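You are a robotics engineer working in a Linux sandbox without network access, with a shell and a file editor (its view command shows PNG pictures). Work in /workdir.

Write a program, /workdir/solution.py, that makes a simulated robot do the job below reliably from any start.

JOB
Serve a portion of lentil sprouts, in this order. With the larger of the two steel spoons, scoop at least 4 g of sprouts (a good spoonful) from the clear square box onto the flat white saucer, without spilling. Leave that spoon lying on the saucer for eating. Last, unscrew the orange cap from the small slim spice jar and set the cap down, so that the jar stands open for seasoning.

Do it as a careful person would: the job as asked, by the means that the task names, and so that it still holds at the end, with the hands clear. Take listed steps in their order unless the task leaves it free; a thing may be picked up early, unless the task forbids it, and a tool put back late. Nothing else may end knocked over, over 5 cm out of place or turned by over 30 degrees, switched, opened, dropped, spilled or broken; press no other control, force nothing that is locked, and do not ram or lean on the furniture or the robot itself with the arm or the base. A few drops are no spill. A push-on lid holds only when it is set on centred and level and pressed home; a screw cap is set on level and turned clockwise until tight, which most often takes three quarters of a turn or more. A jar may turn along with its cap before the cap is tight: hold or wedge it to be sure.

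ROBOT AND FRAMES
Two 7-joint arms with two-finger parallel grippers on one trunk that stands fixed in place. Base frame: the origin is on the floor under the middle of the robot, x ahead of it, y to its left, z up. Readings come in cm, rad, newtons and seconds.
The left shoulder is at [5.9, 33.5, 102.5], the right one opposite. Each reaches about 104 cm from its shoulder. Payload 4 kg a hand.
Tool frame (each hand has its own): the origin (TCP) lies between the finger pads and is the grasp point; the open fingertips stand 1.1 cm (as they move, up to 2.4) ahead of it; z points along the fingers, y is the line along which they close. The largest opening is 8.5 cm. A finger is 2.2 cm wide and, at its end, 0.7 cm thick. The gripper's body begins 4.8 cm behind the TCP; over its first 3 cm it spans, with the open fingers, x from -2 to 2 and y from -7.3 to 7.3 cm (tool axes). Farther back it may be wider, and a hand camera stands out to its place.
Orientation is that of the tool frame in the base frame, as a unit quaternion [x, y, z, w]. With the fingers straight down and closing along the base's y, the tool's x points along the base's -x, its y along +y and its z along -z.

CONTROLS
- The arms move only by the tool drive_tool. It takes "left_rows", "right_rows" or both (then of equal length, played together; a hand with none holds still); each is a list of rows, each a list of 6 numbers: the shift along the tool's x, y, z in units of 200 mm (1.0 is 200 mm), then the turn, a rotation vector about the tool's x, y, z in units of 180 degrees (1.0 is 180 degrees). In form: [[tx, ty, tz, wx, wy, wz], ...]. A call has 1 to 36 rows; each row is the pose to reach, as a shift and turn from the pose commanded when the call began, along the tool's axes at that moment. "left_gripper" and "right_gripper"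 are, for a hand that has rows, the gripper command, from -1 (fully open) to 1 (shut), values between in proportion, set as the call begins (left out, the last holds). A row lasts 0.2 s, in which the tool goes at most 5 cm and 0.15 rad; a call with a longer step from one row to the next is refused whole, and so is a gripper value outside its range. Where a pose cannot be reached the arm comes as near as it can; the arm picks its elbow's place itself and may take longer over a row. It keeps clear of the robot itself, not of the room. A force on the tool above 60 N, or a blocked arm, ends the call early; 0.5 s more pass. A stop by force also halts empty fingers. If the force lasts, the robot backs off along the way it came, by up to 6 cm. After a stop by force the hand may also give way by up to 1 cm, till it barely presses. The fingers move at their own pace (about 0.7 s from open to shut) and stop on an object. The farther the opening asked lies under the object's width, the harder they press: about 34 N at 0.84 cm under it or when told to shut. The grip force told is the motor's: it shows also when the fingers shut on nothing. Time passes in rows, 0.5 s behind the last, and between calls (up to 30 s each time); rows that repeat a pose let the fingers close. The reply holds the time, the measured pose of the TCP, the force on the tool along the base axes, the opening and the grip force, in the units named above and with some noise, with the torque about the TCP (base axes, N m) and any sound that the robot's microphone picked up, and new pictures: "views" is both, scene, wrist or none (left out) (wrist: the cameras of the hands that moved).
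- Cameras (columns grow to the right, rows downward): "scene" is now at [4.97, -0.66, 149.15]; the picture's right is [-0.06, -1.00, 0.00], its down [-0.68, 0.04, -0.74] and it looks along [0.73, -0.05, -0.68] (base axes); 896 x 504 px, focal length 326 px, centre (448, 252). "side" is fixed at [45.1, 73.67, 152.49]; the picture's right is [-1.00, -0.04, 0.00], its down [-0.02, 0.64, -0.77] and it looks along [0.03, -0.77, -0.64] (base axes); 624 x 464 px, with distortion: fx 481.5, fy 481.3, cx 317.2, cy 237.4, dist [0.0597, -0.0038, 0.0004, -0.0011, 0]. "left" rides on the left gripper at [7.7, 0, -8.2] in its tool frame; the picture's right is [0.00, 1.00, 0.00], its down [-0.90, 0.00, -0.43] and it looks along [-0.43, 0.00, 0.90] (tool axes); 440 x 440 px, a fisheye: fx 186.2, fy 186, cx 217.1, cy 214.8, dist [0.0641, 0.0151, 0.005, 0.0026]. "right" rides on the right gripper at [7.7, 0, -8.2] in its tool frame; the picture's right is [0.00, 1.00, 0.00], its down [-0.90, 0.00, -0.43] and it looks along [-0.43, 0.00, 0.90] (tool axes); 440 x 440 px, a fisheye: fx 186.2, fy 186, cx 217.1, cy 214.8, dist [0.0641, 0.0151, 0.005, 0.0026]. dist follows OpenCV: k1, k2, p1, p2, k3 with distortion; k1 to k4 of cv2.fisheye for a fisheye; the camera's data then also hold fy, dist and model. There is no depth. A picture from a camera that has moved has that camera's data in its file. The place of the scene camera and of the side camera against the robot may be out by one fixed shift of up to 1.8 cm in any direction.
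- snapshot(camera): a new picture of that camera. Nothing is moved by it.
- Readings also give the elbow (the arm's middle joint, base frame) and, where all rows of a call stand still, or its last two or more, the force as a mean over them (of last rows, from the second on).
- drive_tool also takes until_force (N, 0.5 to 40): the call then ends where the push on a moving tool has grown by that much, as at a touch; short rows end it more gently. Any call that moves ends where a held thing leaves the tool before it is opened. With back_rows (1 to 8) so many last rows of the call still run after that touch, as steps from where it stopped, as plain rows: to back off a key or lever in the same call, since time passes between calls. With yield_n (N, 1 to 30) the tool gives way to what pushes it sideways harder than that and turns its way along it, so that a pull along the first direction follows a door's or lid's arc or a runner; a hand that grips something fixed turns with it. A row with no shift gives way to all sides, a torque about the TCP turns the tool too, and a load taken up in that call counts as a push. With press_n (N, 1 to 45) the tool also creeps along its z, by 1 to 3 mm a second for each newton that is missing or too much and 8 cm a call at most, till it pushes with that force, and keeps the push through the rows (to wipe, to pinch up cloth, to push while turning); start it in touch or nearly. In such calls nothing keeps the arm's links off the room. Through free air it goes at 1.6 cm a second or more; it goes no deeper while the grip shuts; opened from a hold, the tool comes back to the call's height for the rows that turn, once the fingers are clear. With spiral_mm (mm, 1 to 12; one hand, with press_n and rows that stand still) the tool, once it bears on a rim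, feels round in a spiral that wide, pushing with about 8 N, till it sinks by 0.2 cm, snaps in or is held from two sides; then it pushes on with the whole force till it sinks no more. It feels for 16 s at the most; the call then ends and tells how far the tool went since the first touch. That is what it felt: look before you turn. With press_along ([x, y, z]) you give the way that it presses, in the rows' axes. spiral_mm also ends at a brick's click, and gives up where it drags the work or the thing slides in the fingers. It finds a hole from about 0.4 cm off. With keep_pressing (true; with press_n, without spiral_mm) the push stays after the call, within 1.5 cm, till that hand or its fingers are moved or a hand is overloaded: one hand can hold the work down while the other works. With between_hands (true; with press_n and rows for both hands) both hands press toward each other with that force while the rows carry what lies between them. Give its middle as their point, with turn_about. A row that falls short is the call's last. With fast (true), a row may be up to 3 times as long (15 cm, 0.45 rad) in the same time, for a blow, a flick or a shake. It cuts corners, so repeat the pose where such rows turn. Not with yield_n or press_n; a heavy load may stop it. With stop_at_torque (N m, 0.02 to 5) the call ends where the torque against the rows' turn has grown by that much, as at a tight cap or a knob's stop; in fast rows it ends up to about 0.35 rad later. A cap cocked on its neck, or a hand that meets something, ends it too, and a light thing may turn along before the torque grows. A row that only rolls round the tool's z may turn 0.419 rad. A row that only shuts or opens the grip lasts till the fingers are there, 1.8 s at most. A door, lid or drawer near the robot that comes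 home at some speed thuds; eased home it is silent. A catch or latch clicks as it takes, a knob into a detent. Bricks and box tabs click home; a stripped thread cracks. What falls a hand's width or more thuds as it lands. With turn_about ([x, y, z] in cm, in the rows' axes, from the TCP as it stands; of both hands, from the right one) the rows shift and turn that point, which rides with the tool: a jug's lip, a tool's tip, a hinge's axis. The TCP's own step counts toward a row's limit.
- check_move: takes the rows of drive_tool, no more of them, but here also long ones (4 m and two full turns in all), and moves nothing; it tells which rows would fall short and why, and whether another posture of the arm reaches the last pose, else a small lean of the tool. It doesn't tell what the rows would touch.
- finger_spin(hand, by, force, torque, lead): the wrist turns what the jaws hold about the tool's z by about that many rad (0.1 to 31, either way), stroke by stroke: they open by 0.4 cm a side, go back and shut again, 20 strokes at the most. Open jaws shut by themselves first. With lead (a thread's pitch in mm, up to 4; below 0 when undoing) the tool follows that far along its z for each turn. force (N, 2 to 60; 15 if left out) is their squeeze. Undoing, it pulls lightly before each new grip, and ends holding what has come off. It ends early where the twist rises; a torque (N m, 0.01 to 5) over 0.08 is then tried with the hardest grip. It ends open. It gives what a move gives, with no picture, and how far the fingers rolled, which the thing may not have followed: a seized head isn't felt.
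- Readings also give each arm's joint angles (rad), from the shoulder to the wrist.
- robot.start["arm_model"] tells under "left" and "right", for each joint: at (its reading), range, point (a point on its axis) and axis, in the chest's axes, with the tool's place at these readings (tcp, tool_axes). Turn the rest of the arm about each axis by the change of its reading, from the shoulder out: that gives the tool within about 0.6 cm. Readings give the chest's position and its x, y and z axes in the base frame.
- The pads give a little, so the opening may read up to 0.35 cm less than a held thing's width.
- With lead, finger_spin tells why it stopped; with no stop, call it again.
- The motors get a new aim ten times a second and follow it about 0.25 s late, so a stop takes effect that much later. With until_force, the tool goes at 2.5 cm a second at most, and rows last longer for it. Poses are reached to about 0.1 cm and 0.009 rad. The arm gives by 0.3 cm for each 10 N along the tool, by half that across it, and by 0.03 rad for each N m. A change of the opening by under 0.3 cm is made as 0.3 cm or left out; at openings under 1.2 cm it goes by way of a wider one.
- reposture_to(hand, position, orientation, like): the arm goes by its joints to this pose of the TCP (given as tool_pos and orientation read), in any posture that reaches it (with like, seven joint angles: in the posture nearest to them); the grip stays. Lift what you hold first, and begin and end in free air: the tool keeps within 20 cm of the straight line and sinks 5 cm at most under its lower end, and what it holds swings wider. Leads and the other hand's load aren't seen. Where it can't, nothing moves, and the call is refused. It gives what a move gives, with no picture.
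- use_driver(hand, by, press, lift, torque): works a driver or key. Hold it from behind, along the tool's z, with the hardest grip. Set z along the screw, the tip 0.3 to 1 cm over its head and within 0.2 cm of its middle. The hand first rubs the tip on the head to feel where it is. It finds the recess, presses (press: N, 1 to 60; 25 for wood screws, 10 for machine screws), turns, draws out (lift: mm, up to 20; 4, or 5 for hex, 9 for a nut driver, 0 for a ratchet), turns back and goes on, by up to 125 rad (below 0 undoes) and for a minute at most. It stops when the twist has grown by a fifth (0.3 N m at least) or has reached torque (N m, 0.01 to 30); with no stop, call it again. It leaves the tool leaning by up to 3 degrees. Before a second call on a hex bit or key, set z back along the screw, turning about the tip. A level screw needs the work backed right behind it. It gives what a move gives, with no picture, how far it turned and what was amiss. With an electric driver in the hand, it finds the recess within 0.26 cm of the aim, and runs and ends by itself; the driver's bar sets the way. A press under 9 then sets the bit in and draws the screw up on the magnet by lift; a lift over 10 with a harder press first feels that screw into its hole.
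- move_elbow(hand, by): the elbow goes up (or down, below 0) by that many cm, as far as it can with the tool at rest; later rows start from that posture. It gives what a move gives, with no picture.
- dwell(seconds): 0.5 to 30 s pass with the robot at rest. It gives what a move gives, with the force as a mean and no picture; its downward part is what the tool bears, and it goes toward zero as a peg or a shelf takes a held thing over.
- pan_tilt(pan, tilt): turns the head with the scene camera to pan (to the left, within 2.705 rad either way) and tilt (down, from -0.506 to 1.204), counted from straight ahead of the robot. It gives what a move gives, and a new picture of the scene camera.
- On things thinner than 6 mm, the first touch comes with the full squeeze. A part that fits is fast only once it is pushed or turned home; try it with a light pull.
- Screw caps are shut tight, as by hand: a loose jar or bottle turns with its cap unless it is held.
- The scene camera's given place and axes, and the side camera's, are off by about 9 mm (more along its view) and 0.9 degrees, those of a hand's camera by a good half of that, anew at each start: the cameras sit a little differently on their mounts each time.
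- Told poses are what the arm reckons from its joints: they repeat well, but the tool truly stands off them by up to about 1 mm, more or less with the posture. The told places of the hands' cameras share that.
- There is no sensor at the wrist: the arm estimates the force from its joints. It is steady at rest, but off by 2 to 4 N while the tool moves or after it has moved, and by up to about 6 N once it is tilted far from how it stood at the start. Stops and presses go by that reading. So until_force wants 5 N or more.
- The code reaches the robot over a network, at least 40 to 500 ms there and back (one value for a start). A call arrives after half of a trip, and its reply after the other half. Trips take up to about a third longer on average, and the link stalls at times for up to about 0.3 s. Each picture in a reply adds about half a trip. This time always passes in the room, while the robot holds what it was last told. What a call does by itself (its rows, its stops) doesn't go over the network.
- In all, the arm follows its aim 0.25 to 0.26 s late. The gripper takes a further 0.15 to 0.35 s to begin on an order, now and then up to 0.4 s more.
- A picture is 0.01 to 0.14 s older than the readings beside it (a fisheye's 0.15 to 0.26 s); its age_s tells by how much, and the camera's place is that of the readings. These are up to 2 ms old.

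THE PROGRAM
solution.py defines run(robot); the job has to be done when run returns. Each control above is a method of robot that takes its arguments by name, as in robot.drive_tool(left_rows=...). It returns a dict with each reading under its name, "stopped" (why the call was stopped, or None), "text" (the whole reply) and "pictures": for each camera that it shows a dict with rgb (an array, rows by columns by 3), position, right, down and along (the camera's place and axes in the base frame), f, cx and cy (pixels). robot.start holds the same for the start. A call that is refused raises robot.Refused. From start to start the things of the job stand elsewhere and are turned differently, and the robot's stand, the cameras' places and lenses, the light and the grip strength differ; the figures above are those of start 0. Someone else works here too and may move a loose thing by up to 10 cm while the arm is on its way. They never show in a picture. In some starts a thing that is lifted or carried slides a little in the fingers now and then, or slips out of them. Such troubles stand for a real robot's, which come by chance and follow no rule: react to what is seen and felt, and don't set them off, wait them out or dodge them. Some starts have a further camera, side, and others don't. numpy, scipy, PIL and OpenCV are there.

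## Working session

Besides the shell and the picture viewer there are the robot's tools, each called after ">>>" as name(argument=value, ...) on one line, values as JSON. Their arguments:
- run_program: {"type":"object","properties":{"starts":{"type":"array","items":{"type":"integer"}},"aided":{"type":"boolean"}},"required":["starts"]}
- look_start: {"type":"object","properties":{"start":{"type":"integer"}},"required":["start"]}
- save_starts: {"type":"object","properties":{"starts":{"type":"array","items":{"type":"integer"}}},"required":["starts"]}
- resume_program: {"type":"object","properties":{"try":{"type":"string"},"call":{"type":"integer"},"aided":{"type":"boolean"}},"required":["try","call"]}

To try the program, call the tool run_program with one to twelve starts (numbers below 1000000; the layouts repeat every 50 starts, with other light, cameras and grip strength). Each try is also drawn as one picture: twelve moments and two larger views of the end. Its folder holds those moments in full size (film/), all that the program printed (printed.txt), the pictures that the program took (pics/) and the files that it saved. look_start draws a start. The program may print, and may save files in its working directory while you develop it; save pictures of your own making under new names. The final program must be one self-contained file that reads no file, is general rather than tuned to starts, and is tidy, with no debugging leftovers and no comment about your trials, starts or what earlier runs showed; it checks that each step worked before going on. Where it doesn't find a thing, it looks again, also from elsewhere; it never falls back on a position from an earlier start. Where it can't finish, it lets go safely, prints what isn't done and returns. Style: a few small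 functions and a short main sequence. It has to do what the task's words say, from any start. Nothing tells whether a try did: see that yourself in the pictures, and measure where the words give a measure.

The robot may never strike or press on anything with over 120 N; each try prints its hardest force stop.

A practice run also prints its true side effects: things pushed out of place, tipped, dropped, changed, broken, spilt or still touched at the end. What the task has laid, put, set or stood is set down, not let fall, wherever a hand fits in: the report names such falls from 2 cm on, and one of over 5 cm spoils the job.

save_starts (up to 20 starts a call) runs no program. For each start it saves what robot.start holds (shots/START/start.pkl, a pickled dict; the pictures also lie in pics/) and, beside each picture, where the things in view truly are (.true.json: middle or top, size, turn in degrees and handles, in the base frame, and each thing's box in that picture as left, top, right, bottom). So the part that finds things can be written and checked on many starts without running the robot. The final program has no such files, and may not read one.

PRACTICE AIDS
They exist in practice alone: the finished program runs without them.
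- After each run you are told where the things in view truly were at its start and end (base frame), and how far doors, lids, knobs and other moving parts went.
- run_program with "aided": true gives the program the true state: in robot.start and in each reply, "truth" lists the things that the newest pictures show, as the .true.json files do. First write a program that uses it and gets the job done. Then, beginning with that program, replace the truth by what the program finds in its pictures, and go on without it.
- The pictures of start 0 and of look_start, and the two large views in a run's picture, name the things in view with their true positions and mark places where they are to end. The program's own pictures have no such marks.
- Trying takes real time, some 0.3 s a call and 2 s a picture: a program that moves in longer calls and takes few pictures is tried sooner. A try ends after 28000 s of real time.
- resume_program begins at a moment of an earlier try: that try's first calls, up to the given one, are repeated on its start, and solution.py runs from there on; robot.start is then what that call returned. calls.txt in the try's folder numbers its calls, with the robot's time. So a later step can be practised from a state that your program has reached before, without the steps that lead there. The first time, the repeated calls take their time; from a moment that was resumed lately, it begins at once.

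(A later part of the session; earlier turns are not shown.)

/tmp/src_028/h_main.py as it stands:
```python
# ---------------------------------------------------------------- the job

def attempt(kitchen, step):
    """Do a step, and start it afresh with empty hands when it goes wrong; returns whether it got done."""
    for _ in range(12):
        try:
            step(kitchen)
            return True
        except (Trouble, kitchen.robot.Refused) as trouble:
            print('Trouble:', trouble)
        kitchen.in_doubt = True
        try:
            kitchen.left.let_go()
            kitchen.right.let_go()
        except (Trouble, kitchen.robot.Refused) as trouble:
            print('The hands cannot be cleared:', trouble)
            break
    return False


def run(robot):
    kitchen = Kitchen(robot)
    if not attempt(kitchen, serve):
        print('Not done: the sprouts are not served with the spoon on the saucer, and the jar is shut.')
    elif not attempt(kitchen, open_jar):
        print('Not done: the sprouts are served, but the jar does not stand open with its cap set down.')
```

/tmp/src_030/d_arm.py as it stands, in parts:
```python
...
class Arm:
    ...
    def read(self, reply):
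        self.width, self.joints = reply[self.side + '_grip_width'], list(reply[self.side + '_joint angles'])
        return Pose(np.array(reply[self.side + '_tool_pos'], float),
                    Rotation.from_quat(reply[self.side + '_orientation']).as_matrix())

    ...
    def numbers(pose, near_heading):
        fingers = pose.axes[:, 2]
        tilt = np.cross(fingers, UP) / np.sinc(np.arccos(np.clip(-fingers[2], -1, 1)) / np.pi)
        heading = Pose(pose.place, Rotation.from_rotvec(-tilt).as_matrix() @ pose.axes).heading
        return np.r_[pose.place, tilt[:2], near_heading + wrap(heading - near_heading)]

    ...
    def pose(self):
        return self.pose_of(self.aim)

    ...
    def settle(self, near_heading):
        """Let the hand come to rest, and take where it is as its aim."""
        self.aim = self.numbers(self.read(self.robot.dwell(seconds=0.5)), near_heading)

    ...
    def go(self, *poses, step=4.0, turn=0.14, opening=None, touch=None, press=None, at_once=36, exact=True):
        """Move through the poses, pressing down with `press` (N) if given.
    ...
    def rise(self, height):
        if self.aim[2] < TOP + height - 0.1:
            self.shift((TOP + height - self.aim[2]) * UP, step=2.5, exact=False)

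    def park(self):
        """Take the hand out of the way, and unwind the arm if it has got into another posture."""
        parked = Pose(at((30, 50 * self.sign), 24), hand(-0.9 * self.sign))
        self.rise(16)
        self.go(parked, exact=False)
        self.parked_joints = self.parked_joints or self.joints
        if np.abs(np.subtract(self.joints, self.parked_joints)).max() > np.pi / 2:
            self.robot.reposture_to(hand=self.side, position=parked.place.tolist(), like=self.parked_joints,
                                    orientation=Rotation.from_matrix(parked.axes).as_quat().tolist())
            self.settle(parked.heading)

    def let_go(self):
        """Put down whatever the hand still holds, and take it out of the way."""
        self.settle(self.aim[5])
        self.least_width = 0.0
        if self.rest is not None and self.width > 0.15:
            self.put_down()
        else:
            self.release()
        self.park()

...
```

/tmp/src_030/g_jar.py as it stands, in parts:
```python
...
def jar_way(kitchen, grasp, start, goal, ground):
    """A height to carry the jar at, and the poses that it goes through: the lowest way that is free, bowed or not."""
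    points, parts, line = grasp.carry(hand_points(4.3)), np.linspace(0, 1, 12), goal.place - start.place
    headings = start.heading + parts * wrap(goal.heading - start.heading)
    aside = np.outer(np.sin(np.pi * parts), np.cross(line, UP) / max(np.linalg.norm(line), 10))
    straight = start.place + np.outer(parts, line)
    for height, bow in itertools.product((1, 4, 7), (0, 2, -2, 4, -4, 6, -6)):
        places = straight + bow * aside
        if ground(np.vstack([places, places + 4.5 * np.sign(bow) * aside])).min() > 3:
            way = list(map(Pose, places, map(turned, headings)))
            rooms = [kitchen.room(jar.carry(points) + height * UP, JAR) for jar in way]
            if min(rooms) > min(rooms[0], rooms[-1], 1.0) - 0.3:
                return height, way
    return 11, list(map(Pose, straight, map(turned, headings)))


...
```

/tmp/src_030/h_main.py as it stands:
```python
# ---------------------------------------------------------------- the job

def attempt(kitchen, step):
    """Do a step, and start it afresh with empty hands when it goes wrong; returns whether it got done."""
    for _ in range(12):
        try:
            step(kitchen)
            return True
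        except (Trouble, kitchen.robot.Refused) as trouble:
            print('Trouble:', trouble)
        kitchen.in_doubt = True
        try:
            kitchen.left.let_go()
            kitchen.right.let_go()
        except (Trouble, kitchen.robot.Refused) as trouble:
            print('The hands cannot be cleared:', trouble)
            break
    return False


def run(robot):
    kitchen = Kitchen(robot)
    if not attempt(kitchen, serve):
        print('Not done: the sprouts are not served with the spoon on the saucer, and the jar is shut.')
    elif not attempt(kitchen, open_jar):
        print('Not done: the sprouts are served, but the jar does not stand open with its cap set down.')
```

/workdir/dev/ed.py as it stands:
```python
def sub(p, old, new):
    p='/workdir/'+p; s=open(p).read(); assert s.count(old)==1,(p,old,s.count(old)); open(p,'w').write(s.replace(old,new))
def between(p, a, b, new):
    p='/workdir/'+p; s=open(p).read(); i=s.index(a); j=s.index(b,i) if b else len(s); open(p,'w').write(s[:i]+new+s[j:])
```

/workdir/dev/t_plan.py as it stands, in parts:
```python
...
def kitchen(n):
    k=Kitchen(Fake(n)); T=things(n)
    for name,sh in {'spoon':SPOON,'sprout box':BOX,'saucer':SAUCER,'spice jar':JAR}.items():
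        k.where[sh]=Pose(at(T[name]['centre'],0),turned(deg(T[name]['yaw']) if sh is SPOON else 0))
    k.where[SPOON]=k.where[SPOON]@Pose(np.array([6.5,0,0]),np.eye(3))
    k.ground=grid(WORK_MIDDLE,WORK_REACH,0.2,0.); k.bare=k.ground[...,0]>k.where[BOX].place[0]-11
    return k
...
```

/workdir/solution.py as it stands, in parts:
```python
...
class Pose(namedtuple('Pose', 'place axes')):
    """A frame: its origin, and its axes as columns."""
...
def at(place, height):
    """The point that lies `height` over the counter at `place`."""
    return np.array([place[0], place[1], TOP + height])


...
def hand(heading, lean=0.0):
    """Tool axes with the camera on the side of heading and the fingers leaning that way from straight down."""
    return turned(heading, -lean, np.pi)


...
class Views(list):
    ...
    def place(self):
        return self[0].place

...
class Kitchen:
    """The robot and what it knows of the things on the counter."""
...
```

View /tmp/a.png

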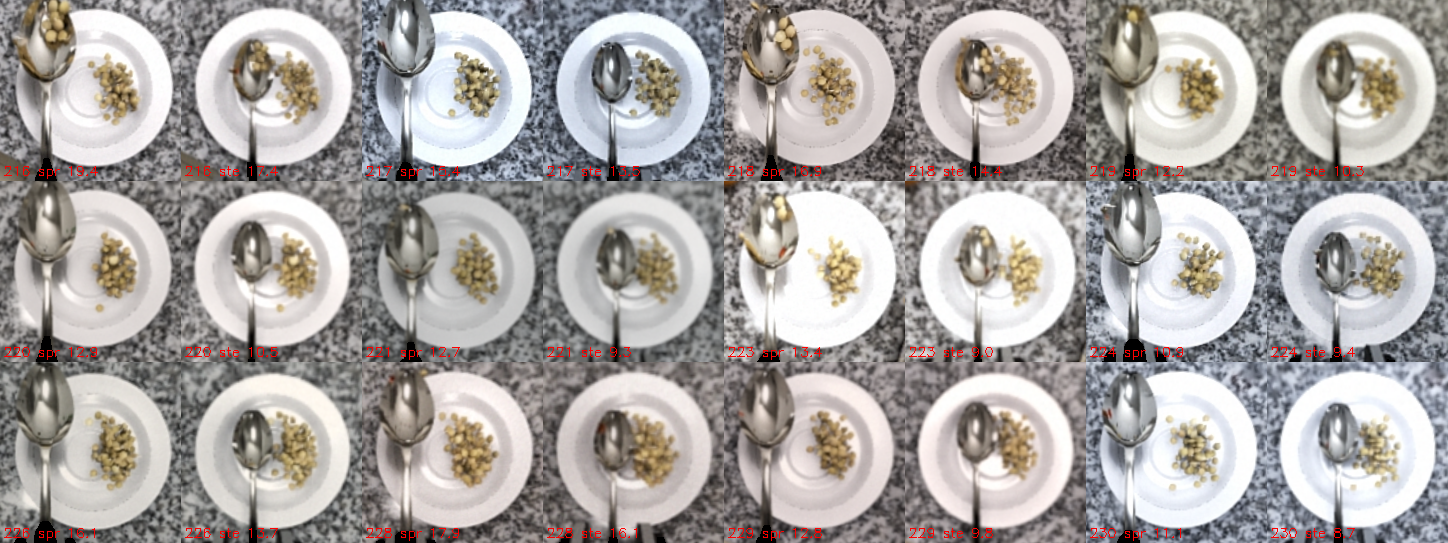

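```bash
cd /workdir && grep -v VIEW runs/032_start228/log.txt | awk '/GRAMS steel/{f=1} f' | cut -c1-150 | grep -v "go l"; echo; for f in runs/03*/log.txt runs/029*/log.txt; do awk '/PLAN cap/{f=1; printf "%s ", FILENAME} f && /go r/ {for(i=1;i<=NF;i++) if($i=="w") printf "%s ", $(i+1)} END{print ""}' $f; done | cut -c6-90
```

```text
168 398.2 GRAMS steel area 12.8 [47.6, 25.8, 91.7] 21.0
169 400.6   go r 2 [ 43.48  24.18 106.33] w 2.41 F [-2. -1.  1.] Tz 0.04 q [ 0.72  1.03 -1.13] el 137  
169 400.6   check right hand would fall short: row 3, 4, 5, 6 (row 3: joint 4 at its end (1 is at the shoulder); short by 1.3 cm
169 400.6 PLAN jar 111 room -0.6
170 407.5   go r 23 [ 63.62   3.51 103.25] w 5.98 F [-2.  1.  1.] Tz -0.35 q [0.16 1.46 1.46] el 110  
171 407.5 LOOK spice jar off 0.2 true [61.0, 11.0, 99.4] y4.0 t0 err [0.07 0.04 0.  ] r0.69 n1 
172 410.4   go r 5 [62.46  6.9  97.34] w 5.98 F [-2. -0.  0.] Tz -0.41 q [0.17 1.32 1.51] el 107  
173 410.4 LOOK spice jar off 0.1 true [61.0, 11.0, 99.4] y4.0 t0 err [0.01 0.03 0.  ] r0.81 n1 
174 413.0 MOVED sprout box [48.0, 3.0, 93.3] [47.7, 3.1, 93.3] -88.0
174 413.0   go r 4 [61.14 10.45 94.62] w 5.98 F [ 0. -0.  2.] Tz -0.04 q [0.17 1.24 1.53] el 105  
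175 413.0 LOOK spice jar off 0.1 true [61.0, 11.0, 99.4] y4.0 t0 err [ 0.11 -0.02  0.  ] r0.90 n1 
176 415.9   go r 3 [61.08 10.47 94.64] w 4.11 F [-1. -1.  0.] Tz -0.16 q [0.17 1.24 1.53] el 105  
176 415.9 PLAN cap [69.11 24.98 92.3 ] 60 work [67.11 12.98] 91 h 1 mid [63.83 11.89]
177 418.4   go r 2 [61.07 10.46 95.7 ] w 4.11 F [-1. -1. -1.] Tz -0.12 q [0.17 1.24 1.52] el 106  
178 422.0   go r 13 [66.87 12.34 95.7 ] w 4.11 F [-2. -2.  2.] Tz -0.69 q [0.2  0.75 1.36] el 107  
179 423.7   go r 7 [66.78 12.42 95.7 ] w 4.11 F [-4. -2.  1.] Tz -0.75 q [0.2  0.74 1.36] el 107 stopped in row 3 (right hand): the force on the tool 
180 425.3   go r 8 [66.82 12.43 95.7 ] w 4.11 F [-4. -2.  1.] Tz -0.78 q [0.19 0.74 1.36] el 107 stopped in row 3 (right hand): the force on the tool 
181 427.1   go r 8 [66.82 12.43 95.7 ] w 4.11 F [-4. -2.  1.] Tz -0.8 q [0.19 0.74 1.36] el 107 stopped in row 3 (right hand): the force on the tool c
182 427.1 INHAND spice jar true [66.8, 13.2, 99.5] y-14.0 t0 err [ 0.1  -0.09 -0.07] r0.81 shift [ 0.03 -0.02 -1.38]
205 486.7 CONFIRM cap
208 497.4   go r 13 [61.44 10.29 95.7 ] w 4.11 F [ 1. -0.  5.] Tz -0.37 q [0.18 1.22 1.5 ] el 106  
209 499.2   go r 7 [61.36 10.28 95.7 ] w 4.11 F [ 0. -0.  0.] Tz -0.29 q [0.18 1.21 1.51] el 106 stopped in row 3 (right hand): the force on the tool 
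210 500.8   go r 8 [61.35 10.26 95.7 ] w 4.11 F [-1. -0.  1.] Tz -0.28 q [0.18 1.23 1.5 ] el 106 stopped in row 3 (right hand): the force on the tool 
211 502.5   go r 8 [61.32 10.27 95.7 ] w 4.11 F [-1. -1.  1.] Tz -0.31 q [0.17 1.23 1.51] el 106 stopped in row 3 (right hand): the force on the tool 
212 504.5   go r 3 [61.29 10.37 95.69] w 5.88 F [-1. -2.  1.] Tz -0.34 q [0.17 1.23 1.51] el 106  
213 506.4   go r 4 [61.32 10.35 99.67] w 5.88 F [-2.  1. -1.] Tz -0.39 q [0.15 1.26 1.46] el 109  
214 508.4   go r 5 [ 63.91   3.57 102.98] w 5.88 F [-3.  0.  1.] Tz -0.59 q [0.13 1.45 1.47] el 110  
215 508.4 CONFIRM jar
216 511.1   go r 4 [ 63.94   3.6  110.04] w 5.88 F [-2. -1.  0.] Tz -0.37 q [0.09 1.55 1.39] el 114  
216 511.1 END {'spoon': ([47.6, 25.8, 91.7], 21.0, 5), 'sprout box': ([47.7, 3.1, 93.3], -88.0, 0), 'saucer': ([53.5, 25.9, 90.9], -129.0, 0), 'spice 

030_start154/log.txt 4.16 4.16 4.16 4.16 4.16 4.16 5.88 5.88 5.88 5.88 
030_start161/log.txt 4.29 4.22 4.22 4.22 4.22 4.22 4.22 4.22 4.22 5.95 5.95 5.95 5.95
030_start172/log.txt 4.28 4.28 4.28 4.28 4.28 4.28 6.01 6.01 6.01 6.01 
030_start173/log.txt 4.29 4.29 4.29 4.29 4.29 4.29 4.29 4.29 6.02 6.02 6.02 6.02 
030_start177/log.txt 4.26 4.26 4.26 4.26 4.26 4.26 5.97 5.97 5.97 5.97 
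030_start200/log.txt 4.28 4.28 4.28 4.28 4.28 4.28 6.0 6.0 6.0 6.0 
030_start204/log.txt 4.28 4.28 4.28 4.28 4.28 4.28 6.0 6.0 6.0 6.0 
030_start210/log.txt 4.28 4.28 4.28 4.28 4.28 4.28 5.98 5.98 5.98 5.98 
030_start211/log.txt 4.28 4.28 4.28 4.28 4.28 4.28 6.01 6.01 6.01 6.01 
030_start222/log.txt 4.28 4.16 4.16 4.16 4.16 4.16 4.16 4.16 4.16 5.88 5.88 5.88 5.88
030_start225/log.txt 4.28 4.28 4.28 4.28 4.28 4.28 6.0 6.0 6.0 6.0 
030_start227/log.txt 4.23 4.23 4.23 4.23 4.23 4.23 5.97 5.97 5.97 5.97 
031_start201/log.txt 4.12 4.12 4.12 4.12 4.12 4.12 5.88 5.88 5.88 5.88 
031_start202/log.txt 4.23 4.23 4.23 4.23 4.23 4.23 5.97 5.97 5.97 5.97 
031_start203/log.txt 4.25 4.16 4.16 4.16 4.12 4.12 5.89 5.89 5.89 5.89 
031_start205/log.txt 4.28 4.28 4.28 4.28 4.28 4.28 6.0 6.0 6.0 6.0 
031_start206/log.txt 4.25 4.25 4.25 4.25 4.25 4.25 5.96 5.96 5.96 5.96 
031_start207/log.txt 4.16 4.16 4.16 4.16 4.16 4.16 4.16 4.16 4.16 5.92 5.92 5.92 5.92
031_start208/log.txt 4.28 4.28 4.28 4.28 4.28 4.28 5.99 5.99 5.99 5.99 
031_start209/log.txt 4.28 4.28 4.28 4.28 4.28 4.28 5.96 5.96 5.96 5.96 
031_start212/log.txt 5.97 5.97 5.97 5.97 
031_start213/log.txt 5.89 5.89 5.89 5.89 
031_start214/log.txt 4.12 4.12 4.12 4.12 4.12 4.12 5.87 5.87 5.87 5.87 
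031_start215/log.txt 4.19 4.19 4.19 4.19 4.19 4.19 5.92 5.92 5.92 5.92 
032_start216/log.txt 5.92 5.92 5.92 5.92 
032_start217/log.txt 5.96 5.96 5.96 5.96 
032_start218/log.txt 4.24 4.24 4.24 4.24 4.24 4.24 5.96 5.96 5.96 5.96 
032_start219/log.txt 4.24 4.24 4.24 4.2 4.2 4.2 5.92 5.92 5.92 5.92 
032_start220/log.txt 4.28 4.28 4.28 4.28 4.28 4.28 5.98 5.98 5.98 5.98 
032_start221/log.txt 4.26 4.26 4.26 4.26 4.26 4.26 5.97 5.97 5.97 5.97 
032_start223/log.txt 4.16 4.16 4.16 4.16 4.16 5.88 5.88 5.88 
032_start224/log.txt 4.27 4.25 4.25 4.25 4.25 4.25 4.25 4.25 4.25 5.95 5.95 5.95 5.95
032_start226/log.txt 4.23 4.21 4.21 4.16 4.16 4.16 5.89 5.89 5.89 5.89 
032_start228/log.txt 4.11 4.11 4.11 4.11 4.11 4.11 4.11 4.11 4.11 5.88 5.88 5.88 5.88
032_start229/log.txt 4.29 4.29 4.29 4.29 4.29 4.29 6.01 6.01 6.01 6.01 
032_start230/log.txt 4.24 4.24 4.24 4.2 4.2 4.2 5.93 5.93 5.93 5.93 
029_start101/log.txt 4.17 4.17 4.17 4.17 4.17 4.17 5.88 5.88 5.88 5.88 
029_start105/log.txt 4.28 4.28 4.28 4.28 4.28 4.28 6.0 6.0 6.0 6.0 
029_start109/log.txt 4.28 4.24 4.24 4.24 4.24 4.24 5.96 5.96 5.96 5.96 
029_start111/log.txt 4.29 4.29 4.29 4.29 4.29 4.29 4.29 4.29 4.29 4.29 4.29 4.29 4.29
029_start153/log.txt 4.29 4.29 4.29 4.29 4.29 4.29 6.01 6.01 6.01 6.01 
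029_start160/log.txt 4.28 4.28 4.28 4.28 4.28 4.28 6.0 6.0 6.0 6.0 
029_start163/log.txt 5.91 5.91 5.91 5.91 
029_start175/log.txt 4.29 4.29 4.29 4.29 4.29 4.29 5.99 5.99 5.99 5.99 
029_start178/log.txt 4.14 4.1 4.1 4.1 4.1 4.1 5.78 5.78 5.78 5.78 
029_start180/log.txt 4.25 4.25 4.25 4.25 4.25 4.25 5.92 5.95 5.95 5.95 
029_start183/log.txt 4.29 4.29 4.29 4.29 4.29 4.29 6.0 6.0 6.0 6.0 
029_start184/log.txt 4.14 4.14 4.14 4.14 4.14 4.14 5.88 5.88 5.88 5.88 
```

```bash
cd /workdir/dev && python3 - <<'EOF'
from ed import *
between('src/d_arm.py','    def park(self):','    def let_go(self):','''    def reposture(self, pose, like):
        """Take up the posture nearest to some joint angles at a pose, if the robot finds a way to it."""
        try:
            self.robot.reposture_to(hand=self.side, position=pose.place.tolist(), like=like,
                                    orientation=Rotation.from_matrix(pose.axes).as_quat().tolist())
        except self.robot.Refused:
            return
        self.settle(pose.heading)

    def park(self):
        """Take the hand out of the way, and unwind the arm if it has got into another posture."""
        parked = Pose(at((30, 50 * self.sign), 24), hand(-0.9 * self.sign))
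        self.rise(16)
        if self.joints[5] < 0:              # a wrist that is bent the other way turns back only where it is straight
            self.go(Pose(at((55, self.shoulder[1]), 40), hand(0.0, 1.3)), exact=False)
            self.reposture(self.pose, [0, 0, 0, 1.5, 0, 0.4, 0])
        self.go(parked, exact=False)
        self.parked_joints = self.parked_joints or self.joints
        if np.abs(np.subtract(self.joints, self.parked_joints)).max() > np.pi / 2:
            self.reposture(parked, self.parked_joints)

''')
sub('src/g_jar.py','itertools.product((1, 4, 7), (0','itertools.product((1, 2, 3, 5, 7), (0')
between('src/h_main.py','def attempt(','def run(','''def works(kitchen, step):
    try:
        step(kitchen)
    except (Trouble, kitchen.robot.Refused) as trouble:
        print('Trouble:', trouble)
        return False
    return True


def clear_hands(kitchen):
    kitchen.in_doubt = True
    kitchen.left.let_go()
    kitchen.right.let_go()


def attempt(kitchen, step):
    """Do a step, and start it afresh with empty hands when it goes wrong; returns whether it got done."""
    for _ in range(12):
        if works(kitchen, step):
            return True
        if not any(works(kitchen, clear_hands) for _ in range(3)):
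            break
    return False


''')
EOF
python3 lint.py; cd ..; cat > dev/unflip.py <<'EOF'

def _run(robot):
    k = Kitchen(robot)
    k.right.aim = k.right.numbers(k.right.read(robot.start), 1.2)
    k.right.parked_joints = [-0.59, -0.05, 0.02, 1.61, 0., 1.58, 1.51]
    clear_hands(k); attempt(k, open_jar)
EOF
dev/build.sh dev; cat dev/unflip.py >> solution.py; tail -8 runs/032_start223/calls.txt
```

```text
undefined set()
unused {'spoon_press'}
unused methods []
long []
1297 solution.py
168 277.5 s snapshot
169 278.7 s dwell
170 279.9 s drive_tool
171 280.9 s drive_tool
172 281.9 s dwell
173 283.5 s drive_tool
174 285.1 s drive_tool
175 292.4 s drive_tool
```

```bash
cd /workdir; ls; cat dev/unflip.py; cat dev/build.sh; ls runs 2>/dev/null | tail -5
```

```text
dev
ls_truth.py
pics
runs
shots
solution.py
src
start0

def _run(robot):
    k = Kitchen(robot)
    k.right.aim = k.right.numbers(k.right.read(robot.start), 1.2)
    k.right.parked_joints = [-0.59, -0.05, 0.02, 1.61, 0., 1.58, 1.51]
    clear_hands(k); attempt(k, open_jar)
#!/bin/bash
cd /workdir; cat src/[a-z]_*.py > solution.py; [ "$1" = dev ] && cat dev/wrap.py >> solution.py; python3 -c "import ast;ast.parse(open('solution.py').read())"; wc -l solution.py
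032_start224
032_start226
032_start228
032_start229
032_start230
```

```bash
cd /workdir; cat src/d_arm.py src/h_main.py
```

```text
# ---------------------------------------------------------------- arms

def hand_points(opening):
    """Points that fill the hand and wrist, in the tool frame."""
    blocks = [(-1.1, 1.1, opening / 2 + 1.2, -1, 2.3), (-1.8, 1.8, opening / 2 + 3.2, -4, -2.5),
              (-2, 2, 6 + 0.15 * opening, -9, -5.5), (-5.4, 9.8, 3, -14, -8.5),
              (-4, 7.7, 4.6, -19, -13), (-4.2, 4.2, 4.2, -36, -19)]
    return np.array([point for back, front, side, rear, tip in blocks for point in itertools.product(
        *[np.linspace(a, b, int((b - a) / 2.5) + 2) for a, b in ((back, front), (-side, side), (rear, tip))])])


class Arm:
    """One arm. Its aim is kept as place, tilt and heading, so that turns never wind the wrist past its stop."""

    def __init__(self, robot, side):
        self.robot, self.side = robot, side
        self.sign = 1 if side == 'left' else -1
        self.shoulder = np.array([5.9, 33.5 * self.sign, 102.5])
        self.mount, self.stone = np.zeros(6), None
        self.least_width = 0.0              # below this opening, what the hand holds is gone
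        self.rest = None                    # a height and a way to the place where what it holds can be let go
        self.parked_joints = None
        measured = self.read(robot.start)
        self.aim = self.numbers(measured, self.outward(measured.place) - self.sign * self.joints[6])

    def read(self, reply):
        self.width, self.joints = reply[self.side + '_grip_width'], list(reply[self.side + '_joint angles'])
        return Pose(np.array(reply[self.side + '_tool_pos'], float),
                    Rotation.from_quat(reply[self.side + '_orientation']).as_matrix())

    def outward(self, place):
        return np.arctan2(place[1] - self.shoulder[1], place[0] - self.shoulder[0])

    @staticmethod
    def numbers(pose, near_heading):
        fingers = pose.axes[:, 2]
        tilt = np.cross(fingers, UP) / np.sinc(np.arccos(np.clip(-fingers[2], -1, 1)) / np.pi)
        heading = Pose(pose.place, Rotation.from_rotvec(-tilt).as_matrix() @ pose.axes).heading
        return np.r_[pose.place, tilt[:2], near_heading + wrap(heading - near_heading)]

    @staticmethod
    def pose_of(numbers):
        return Pose(numbers[:3], Rotation.from_rotvec([*numbers[3:5], 0]).as_matrix() @ hand(numbers[5]))

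    @property
    def pose(self):
        return self.pose_of(self.aim)

    def route(self, poses, step, turn):
        aims = [self.aim]
        for pose in poses:
            change = self.numbers(pose, self.outward(pose.place)) - aims[-1]
            swing = np.linalg.norm(change[3:5]) + abs(change[5])
            count = int(max(np.linalg.norm(change[:3]) / step, swing / turn)) + 1
            aims += list(aims[-1] + np.arange(1, count + 1)[:, None] / count * change)
        return aims[1:]

    def rows(self, aims):
        back, rows = self.pose.inverse(), [np.zeros(6)]
        for aim in aims:
            step = back @ self.pose_of(aim)
            turn = Rotation.from_matrix(step.axes).as_rotvec() / np.pi
            if np.linalg.norm(turn - rows[-1][3:]) > 1:          # past a half turn: go on the same way round
                turn *= 1 - 2 / np.linalg.norm(turn)
            rows.append(np.r_[step.place / 20, turn])
        return {self.side + '_rows': [row.tolist() for row in rows[1:]]}

    def at_ease(self, pose):
        """Whether, with the elbow up, a pose lies within the arm's reach and the wrist's stops."""
        fingers = pose.axes[:, 2]
        wrist = pose.place - 31 * fingers - self.shoulder
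        span = np.linalg.norm(wrist)
        if not 30 < span < 72.3:
            return False
        side = np.cross(UP, wrist) / np.hypot(*wrist[:2])
        along = (42 ** 2 - 31.4 ** 2 + span ** 2) / (2 * span)
        elbow = (along * wrist + np.sqrt(42 ** 2 - along ** 2) * np.cross(wrist, side)) / span
        forearm = (wrist - elbow) / 31.4
        hinge = np.cross(fingers, forearm)
        roll = np.arctan2(hinge @ pose.axes[:, 0], hinge @ pose.axes[:, 1])
        return np.arccos(forearm @ fingers) < 2.0 and abs(roll) < 2.9

    def reaches(self, poses):
        """Whether the robot finds that the arm can pass through the poses from where it is."""
        try:
            return 'fall short' not in self.robot.check_move(**self.rows(self.route(poses, 40, 1.2)))['text']
        except self.robot.Refused:
            return False

    def settle(self, near_heading):
        """Let the hand come to rest, and take where it is as its aim."""
        self.aim = self.numbers(self.read(self.robot.dwell(seconds=0.5)), near_heading)

    def drive(self, aims, **extra):
        """One call through the aims. If the robot breaks it off, the hand goes on from where it has got to."""
        for _ in range(4):
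            try:
                return self.robot.drive_tool(**self.rows(aims), **extra)
            except self.robot.Refused:
                self.settle((self.aim[5] + aims[-1][5]) / 2)
                aims = aims[np.linalg.norm((aims - self.aim) * [1, 1, 1, 15, 15, 15], axis=1).argmin():]
        raise Trouble(f'the robot refuses to move the {self.side} hand')

    def go(self, *poses, step=4.0, turn=0.14, opening=None, touch=None, press=None, at_once=36, exact=True):
        """Move through the poses, pressing down with `press` (N) if given.

        With `touch` (N) the move may end early at a touch; returns whether it did.
        """
        aims = self.route(poses, step, turn)
        aims.append(aims[-1])
        extra = {} if touch is None else {'until_force': touch}
        if press is not None:
            extra.update(press_n=press, press_along=(-UP @ self.pose.axes).tolist())
        if opening is not None:
            extra[self.side + '_gripper'] = 1 - 2 * opening / 8.5
        for first in range(0, len(aims), at_once):
            part = aims[first:first + at_once]
            reply = self.drive(part, **extra)
            measured, stopped = self.read(reply), reply['stopped']
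            short = np.linalg.norm(measured.place - part[-1][:3]) > 1.0 or 'out of reach' in reply['text']
            astray = stopped or short or press
            self.aim = self.numbers(measured, (self.aim[5] + part[-1][5]) / 2) if astray else part[-1]
            if self.width < self.least_width:
                self.least_width = 0.0
                raise Trouble(f'the {self.side} hand has lost what it held')
            if stopped and touch is not None:
                return True
            if stopped or (short and exact):
                raise Trouble(f'the {self.side} hand was stopped: {stopped or "out of reach"}')
        return False

    def shift(self, by, **how):
        return self.go(self.pose.moved(by), **how)

    def grip(self, least, most):
        """Shut the fingers, and make sure that something of the right width is between them."""
        self.go(self.pose, self.pose, opening=0.0)
        if not least < self.width < most:
            raise Trouble(f'the {self.side} hand has shut to {self.width} cm')
        self.least_width = self.width - 0.5 if self.width < 2 else self.width - 0.25

    def release(self, gap=1.7):
        self.least_width, self.rest = 0.0, None
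        self.go(self.pose, self.pose, opening=min(self.width + gap, 8.5))

    def set_down(self, height, *way):
        """Carry what the hand holds at a height over some poses, and lower it at the last until it stands."""
        goal = way[-1]
        if np.allclose(self.numbers(goal, self.aim[5]), self.aim, atol=0.1):
            return
        self.rise(goal.place[2] - TOP + height)
        self.go(*[pose.moved(height * UP) for pose in way], step=2.0, turn=0.1, exact=False)
        if height > 4:
            self.go(goal.moved(3 * UP), step=2.0, exact=False)
        for _ in range(3):
            self.go(goal.moved(-0.8 * UP), step=0.35, touch=6, exact=False)
            if self.aim[2] < goal.place[2] + 1.0:
                break

    def put_down(self):
        """Set what the hand holds at its resting place, and let go."""
        self.set_down(*self.rest)
        self.release()
        self.shift(4 * UP, step=1.5, exact=False)

    def rise(self, height):
        if self.aim[2] < TOP + height - 0.1:
            self.shift((TOP + height - self.aim[2]) * UP, step=2.5, exact=False)

    def reposture(self, pose, like):
        """Take up the posture nearest to some joint angles at a pose, if the robot finds a way to it."""
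        try:
            self.robot.reposture_to(hand=self.side, position=pose.place.tolist(), like=like,
                                    orientation=Rotation.from_matrix(pose.axes).as_quat().tolist())
        except self.robot.Refused:
            return
        self.settle(pose.heading)

    def park(self):
        """Take the hand out of the way, and unwind the arm if it has got into another posture."""
        parked = Pose(at((30, 50 * self.sign), 24), hand(-0.9 * self.sign))
        self.rise(16)
        if self.joints[5] < 0:              # a wrist that is bent the other way turns back only where it is straight
            self.go(Pose(at((55, self.shoulder[1]), 40), hand(0.0, 1.3)), exact=False)
            self.reposture(self.pose, [0, 0, 0, 1.5, 0, 0.4, 0])
        self.go(parked, exact=False)
        self.parked_joints = self.parked_joints or self.joints
        if np.abs(np.subtract(self.joints, self.parked_joints)).max() > np.pi / 2:
            self.reposture(parked, self.parked_joints)

    def let_go(self):
        """Put down whatever the hand still holds, and take it out of the way."""
        self.settle(self.aim[5])
        self.least_width = 0.0
        if self.rest is not None and self.width > 0.15:
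            self.put_down()
        else:
            self.release()
        self.park()

    def view(self):
        return View(self.robot.snapshot(camera=self.side)['pictures'][self.side], self.mount, self.stone)

    def confirm(self, what, place):
        """Make sure that the hand's camera shows something orange where a thing has been put."""
        view = self.view()
        if not np.nanmean(view.sample(view.warm, place + ring(0.8, 8))) > 0.3:
            raise Trouble(f'the {what} is not seen where it was put')


# ---------------------------------------------------------------- the job

def works(kitchen, step):
    try:
        step(kitchen)
    except (Trouble, kitchen.robot.Refused) as trouble:
        print('Trouble:', trouble)
        return False
    return True


def clear_hands(kitchen):
    kitchen.in_doubt = True
    kitchen.left.let_go()
    kitchen.right.let_go()


def attempt(kitchen, step):
    """Do a step, and start it afresh with empty hands when it goes wrong; returns whether it got done."""
    for _ in range(12):
        if works(kitchen, step):
            return True
        if not any(works(kitchen, clear_hands) for _ in range(3)):
            break
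    return False


def run(robot):
    kitchen = Kitchen(robot)
    if not attempt(kitchen, serve):
        print('Not done: the sprouts are not served with the spoon on the saucer, and the jar is shut.')
    elif not attempt(kitchen, open_jar):
        print('Not done: the sprouts are served, but the jar does not stand open with its cap set down.')
```

```bash
cd /workdir; sed -n 168,180p runs/032_start223/calls.txt; tail -8 solution.py
```

```text
168 277.5 s snapshot
169 278.7 s dwell
170 279.9 s drive_tool
171 280.9 s drive_tool
172 281.9 s dwell
173 283.5 s drive_tool
174 285.1 s drive_tool
175 292.4 s drive_tool
    except Exception: log(traceback.format_exc()); print(traceback.format_exc()[-300:])
    log('END', {n: (t['centre'], t['yaw'], t['tilt']) for n, t in TRUTH.items() if n in ('spoon', 'saucer', 'lid', 'spice jar', 'sprout box')})

def _run(robot):
    k = Kitchen(robot)
    k.right.aim = k.right.numbers(k.right.read(robot.start), 1.2)
    k.right.parked_joints = [-0.59, -0.05, 0.02, 1.61, 0., 1.58, 1.51]
    clear_hands(k); attempt(k, open_jar)
```

>>> resume_program(try="032_start223", call=175, aided=true)

```text
start 223: the program ran to its end; ended at 428 s after 80 calls; force stops 0; side effects: none; picture: runs/033_start223/film.png
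truly, at the start (base frame, cm): spoon middle [65.4, -18.0, 90.9], turned 138.0 degrees; sprout box middle [50.0, 3.0, 93.3], turned -90.0 degrees; saucer middle [53.6, 21.6, 90.9], turned 90.0 degrees; spice jar middle [61.0, 34.0, 95.0], turned 127.0 degrees; lid middle [61.0, 34.0, 99.4], turned 127.0 degrees; tumbler middle [69.0, 45.0, 94.6], turned -90.0 degrees; teaspoon middle [67.0, 55.0, 90.7], turned 10.0 degrees
truly, at the end (base frame, cm): spoon middle [48.1, 21.7, 91.8], turned 19.0 degrees; sprout box middle [50.0, 3.0, 93.3], turned -90.0 degrees; saucer middle [53.6, 21.6, 90.9], turned 90.0 degrees; spice jar middle [68.4, 25.7, 95.0], turned 179.0 degrees; bottle cap middle [88.4, 24.3, 108.6], turned -70.0 degrees; oil bottle middle [88.4, 24.3, 99.6], turned -70.0 degrees; lid middle [64.6, 35.7, 90.9], turned 123.0 degrees; tumbler middle [69.0, 45.0, 94.6], turned -90.0 degrees; lemon middle [101.3, 34.7, 95.8], turned -10.0 degrees; fruit dish middle [102.5, 31.3, 93.8], turned -90.0 degrees; lemon middle [105.5, 29.3, 95.8], turned 50.0 degrees; teaspoon middle [67.0, 55.0, 90.7], turned 10.0 degrees; mill head middle [78.0, 61.0, 102.1], turned to 0.0 degrees (shut 0.0, open 360.0)
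truly, parts that move: mill head turns from 0 (shut) to 360 (open) degrees: 0 at the start, 0 to 0 on the way, 0 at the end; top counter drawer slides from 0 (shut) to 475 (open) mm: 0 at the start, 0 to 0 on the way, 0 at the end; kitchen scale tare button slides from 0 (shut) to 2 (open) mm: -0 at the start, -0 to -0 on the way, -0 at the end; dial turns from 0 (shut) to 355 (open) degrees: 0 at the start, 0 to 0 on the way, 0 at the end; second counter drawer slides from 0 (shut) to 475 (open) mm: 0 at the start, 0 to 0 on the way, 0 at the end
```

```bash
cd /workdir; cat runs/033_start223/printed.txt; ls runs/033_start223; cut -c1-220 runs/033_start223/log.txt | head -120
```

```text
calls.txt
film
film.png
log.txt
pics
printed.txt
solution.py
survey.pkl
  2 294.7   go l 3 [ 29.96  49.97 113.99] w 8.52 F [-1. -0.  2.] Tz -0.13 q [0.07 1.59 1.43] el 144  
  3 295.6   go l 2 [ 30.06  50.   113.99] w 8.52 F [-2. -0.  2.] Tz -0.09 q [0.07 1.59 1.43] el 144  
  5 298.3   go r 3 [ 29.88 -49.8  114.54] w 7.6 F [-0.  0. -1.] Tz -0.19 q [ 3.06 -1.61 -1.49] el 144  
  6 302.3   go r 17 [ 54.97 -33.48 129.96] w 7.6 F [ 1. -1.  1.] Tz 0.12 q [ 1.49 -1.13 -1.84] el 135  
  7 309.0 REPOSTURE right [-0.02 -0.29  0.01  2.01 -0.19  0.12  0.2 ] None
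  9 314.1   go r 17 [ 29.88 -50.08 114.11] w 7.6 F [-0. -0. -1.] Tz -0.15 q [0.06 1.59 1.46] el 144  
 10 315.0   go l 2 [ 30.06  49.99 113.99] w 8.52 F [-1. -1.  0.] Tz -0.02 q [0.07 1.59 1.43] el 144  
 11 316.0   go r 2 [ 29.9  -50.07 114.1 ] w 7.6 F [-0. -0. -1.] Tz -0.13 q [0.06 1.59 1.46] el 144  
 12 318.2   go l 7 [ 50.02  42.01 111.  ] w 8.52 F [-1. -1.  2.] Tz 0.07 q [-0.53  1.7   2.03] el 141  
 14 319.2   VIEW left
 15 323.0   go l 15 [ 38.93  23.97 110.95] w 8.52 F [1. 1. 0.] Tz 0.08 q [ 0.19  1.07 -0.47] el 144  
 17 324.1   VIEW left
 18 327.2   go l 12 [ 51.9    9.95 110.86] w 8.52 F [1. 1. 2.] Tz 0.01 q [-0.04  1.64 -1.43] el 140  
 20 328.3   VIEW left
 21 331.6   go l 12 [ 62.94  17.91 110.99] w 8.52 F [-1.  0. -0.] Tz 0.07 q [ 0.16  1.14 -0.37] el 141  
 23 332.7   VIEW left
 23 332.7 CAL [-0.2 -0.  -0.5] [ 0.26 -0.51  0.06] 290
 24 337.1   go l 13 [ 30.02  50.03 114.03] w 8.52 F [-1.  1.  2.] Tz 0.04 q [0.01 1.58 1.51] el 144  
 25 339.1   go r 7 [ 49.92 -42.04 110.95] w 8.48 F [-0.  1. -0.] Tz -0.1 q [-0.49  1.68  1.99] el 141  
 27 340.2   VIEW right
 28 343.9   go r 15 [ 38.88 -24.05 111.07] w 8.48 F [-1. -0.  1.] Tz -0.19 q [ 0.2   1.08 -0.49] el 144  
 30 345.0   VIEW right
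 31 348.1   go r 12 [ 51.87 -10.   110.95] w 8.48 F [-1.  0. -2.] Tz -0.07 q [-0.06  1.66 -1.42] el 139  
 33 349.2   VIEW right
 34 352.3   go r 12 [ 62.8  -18.   110.93] w 8.48 F [-1.  0.  0.] Tz -0.35 q [ 0.14  1.14 -0.36] el 141  
 36 353.4   VIEW right
 36 353.4 CAL [ 0.46  0.59 -0.48] [ 0.06 -0.01 -0.18] 391
 36 353.4 SURVEY sprout box true [50.0, 3.0, 93.3] y-90.0 t0 err [-0.1 -0.5  0. ]
 36 353.4 SURVEY saucer true [53.6, 21.6, 90.9] y90.0 t0 err [-0.18 -0.01  0.  ]
 36 353.4 SURVEY spice jar true [68.7, 25.7, 99.4] y178.0 t0 err [-1.72 -1.02  0.  ]
 36 353.4 PLAN jar 100 room 0.7
 37 361.3   go r 24 [ 68.05  16.77 102.88] w 6.0 F [-0. -2.  0.] Tz -0.22 q [-0.43  1.22  1.52] el 114  
 38 361.3   VIEW right
 38 361.3 LOOK spice jar off 1.8 true [68.7, 25.7, 99.4] y178.0 t0 err [-0.11 -0.18  0.  ] r0.72 n1 
 38 361.3 PLAN jar 95 room 1.8
 39 362.7   go r 3 [ 69.15  17.45 102.79] w 6.0 F [-0. -1.  1.] Tz -0.34 q [-0.44  1.08  1.52] el 115  
 40 362.7   VIEW right
 40 362.7 LOOK spice jar off 0.1 true [68.7, 25.7, 99.4] y178.0 t0 err [-0.09 -0.08  0.  ] r0.76 n1 
 41 364.4   go r 5 [68.74 21.16 96.77] w 6.0 F [ 0. -0. -0.] Tz -0.33 q [-0.44  1.02  1.59] el 112  
 42 364.4   VIEW right
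 42 364.4 LOOK spice jar off 0.1 true [68.7, 25.7, 99.4] y178.0 t0 err [-0.07 -0.19  0.  ] r0.78 n1 
 43 366.0   go r 4 [68.42 24.67 94.11] w 6.0 F [-2. -2. -1.] Tz -0.57 q [-0.44  1.01  1.59] el 109  
 44 366.0   VIEW right
 44 366.0 LOOK spice jar off 0.1 true [68.7, 25.7, 99.4] y178.0 t0 err [-0.04 -0.06  0.  ] r0.58 n1 
 45 367.9   go r 3 [68.48 24.64 94.21] w 4.24 F [-1. -2.  1.] Tz -0.53 q [-0.44  1.01  1.58] el 109  
 45 367.9 PLAN cap [64.66 35.64 92.3 ] 120 work [68.66 25.64] 95 h 1 mid [68.66 25.64]
 46 367.9   VIEW right
 46 367.9 INHAND spice jar true [68.4, 25.7, 99.5] y179.0 t0 err [-0.   -0.11 -0.14] r0.74 shift [-0.26 -0.05 -0.04]
 47 372.8   go l 19 [ 68.35  25.53 103.89] w 6.04 F [-1. -1.  1.] Tz 0.2 q [-0.21  1.73 -1.  ] el 130  
 48 374.2   go l 4 [ 68.39  25.55 100.77] w 6.04 F [-0.  0.  2.] Tz -0.05 q [-0.2   1.62 -0.99] el 130  
 49 376.3   go l 3 [ 68.28  25.58 100.81] w 3.88 F [-1.  0.  1.] Tz -0.02 q [-0.2   1.62 -0.99] el 130  
 50 379.8   go l 15 [ 68.44  25.56 100.87] w 3.88 F [1. 1. 1.] Tz 0.0 q [-0.38  1.65 -2.31] el 130  
 51 381.4   go l 3 [ 68.36  25.54 100.82] w 5.4 F [-1. -1.  1.] Tz -0.01 q [-0.38  1.64 -2.31] el 130  
 52 383.3   go l 5 [ 68.39  25.55 100.77] w 5.36 F [-1. -0.  1.] Tz 0.03 q [ 0.36  1.63 -1.23] el 130  
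 53 385.4   go l 3 [ 68.32  25.56 100.87] w 3.84 F [-1.  0.  0.] Tz 0.11 q [ 0.35  1.64 -1.22] el 130  
 54 387.4   go l 7 [ 68.45  25.57 100.97] w 3.84 F [1. 3. 3.] Tz 0.03 q [-0.32  1.65 -2.34] el 130  
 55 389.2   go l 3 [ 68.38  25.53 100.9 ] w 5.36 F [-0.  1.  1.] Tz 0.08 q [-0.32  1.64 -2.34] el 130  
 56 391.1   go l 5 [ 68.35  25.52 100.84] w 5.36 F [-0.  1.  1.] Tz 0.06 q [ 0.45  1.65 -1.26] el 129  
 57 392.7   go l 3 [ 68.33  25.52 100.94] w 3.88 F [-1.  2.  1.] Tz 0.15 q [ 0.45  1.65 -1.26] el 129  
 58 394.7   go l 7 [ 68.41  25.59 101.04] w 3.88 F [3. 2. 4.] Tz -0.21 q [-0.35  1.65 -2.33] el 130  
 59 397.1   go l 3 [ 68.44  25.56 101.06] w 5.36 F [0. 1. 2.] Tz -0.16 q [-0.35  1.66 -2.33] el 130  
 60 399.1   go l 5 [ 68.37  25.51 100.99] w 5.36 F [-0.  0.  2.] Tz 0.04 q [ 0.42  1.65 -1.25] el 129  
 61 400.7   go l 3 [ 68.32  25.53 100.99] w 3.88 F [-2.  1.  1.] Tz 0.08 q [ 0.42  1.65 -1.25] el 129  
 62 402.7   go l 7 [ 68.39  25.56 101.06] w 3.88 F [2. 1. 1.] Tz 0.06 q [-0.37  1.64 -2.32] el 130  
 63 405.2   go l 10 [ 68.32  25.49 103.21] w 3.88 F [ 0.  0. -0.] Tz 0.07 q [-0.37  1.71 -2.33] el 130  
 64 407.2   go l 7 [ 64.59  35.57 103.32] w 3.88 F [-1.  0. -1.] Tz 0.17 q [-0.3   1.58 -1.88] el 134  
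 65 409.0   go l 6 [64.69 35.56 95.33] w 3.88 F [-2.  0. -0.] Tz 0.11 q [-0.31  1.36 -1.85] el 133  
 66 411.9   go l 12 [64.62 35.61 92.24] w 3.88 F [0. 0. 2.] Tz 0.19 q [-0.32  1.28 -1.84] el 132 stopped in row 12 (left hand): the force on the tool changed by as much as was asked; the commanded pose now lies on the ro
 67 413.5   go l 3 [64.62 35.61 92.25] w 5.56 F [ 0. -0.  1.] Tz 0.16 q [-0.32  1.28 -1.84] el 132  
 68 414.9   go l 4 [64.69 35.61 96.23] w 5.56 F [0. 0. 0.] Tz 0.21 q [-0.31  1.38 -1.85] el 133  
 69 414.9   VIEW left
 69 414.9 CONFIRM cap
 70 416.6   go l 5 [ 64.64  35.64 106.02] w 5.56 F [0. 0. 1.] Tz -0.04 q [-0.3   1.67 -1.89] el 134  
 71 421.8   go l 23 [ 30.05  49.99 114.02] w 5.56 F [-1. -0.  1.] Tz 0.11 q [0.01 1.59 1.5 ] el 145  
 72 423.4   go r 3 [68.47 24.62 94.2 ] w 5.96 F [ 0. -2.  0.] Tz -0.27 q [-0.44  1.01  1.58] el 109  
 73 424.7   go r 4 [68.44 24.61 98.19] w 5.96 F [-1. -1.  0.] Tz -0.29 q [-0.44  1.04  1.52] el 111  
 74 426.5   go r 6 [ 69.21  17.56 102.91] w 5.96 F [ 0. -1.  0.] Tz -0.09 q [-0.45  1.09  1.52] el 115  
 75 426.5   VIEW right
 75 426.5 CONFIRM jar
 76 428.1   go r 4 [ 69.24  17.61 109.91] w 5.96 F [-0. -2.  1.] Tz -0.3 q [-0.43  1.2   1.39] el 118  
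 76 428.1 END {'spoon': ([48.1, 21.7, 91.8], 19.0, 5), 'sprout box': ([50.0, 3.0, 93.3], -90.0, 0), 'saucer': ([53.6, 21.6, 90.9], 90.0, 0), 'spice jar': ([68.4, 25.7, 95.0], 179.0, 0), 'lid': ([64.6, 35.7, 90.9], 123.0,
```

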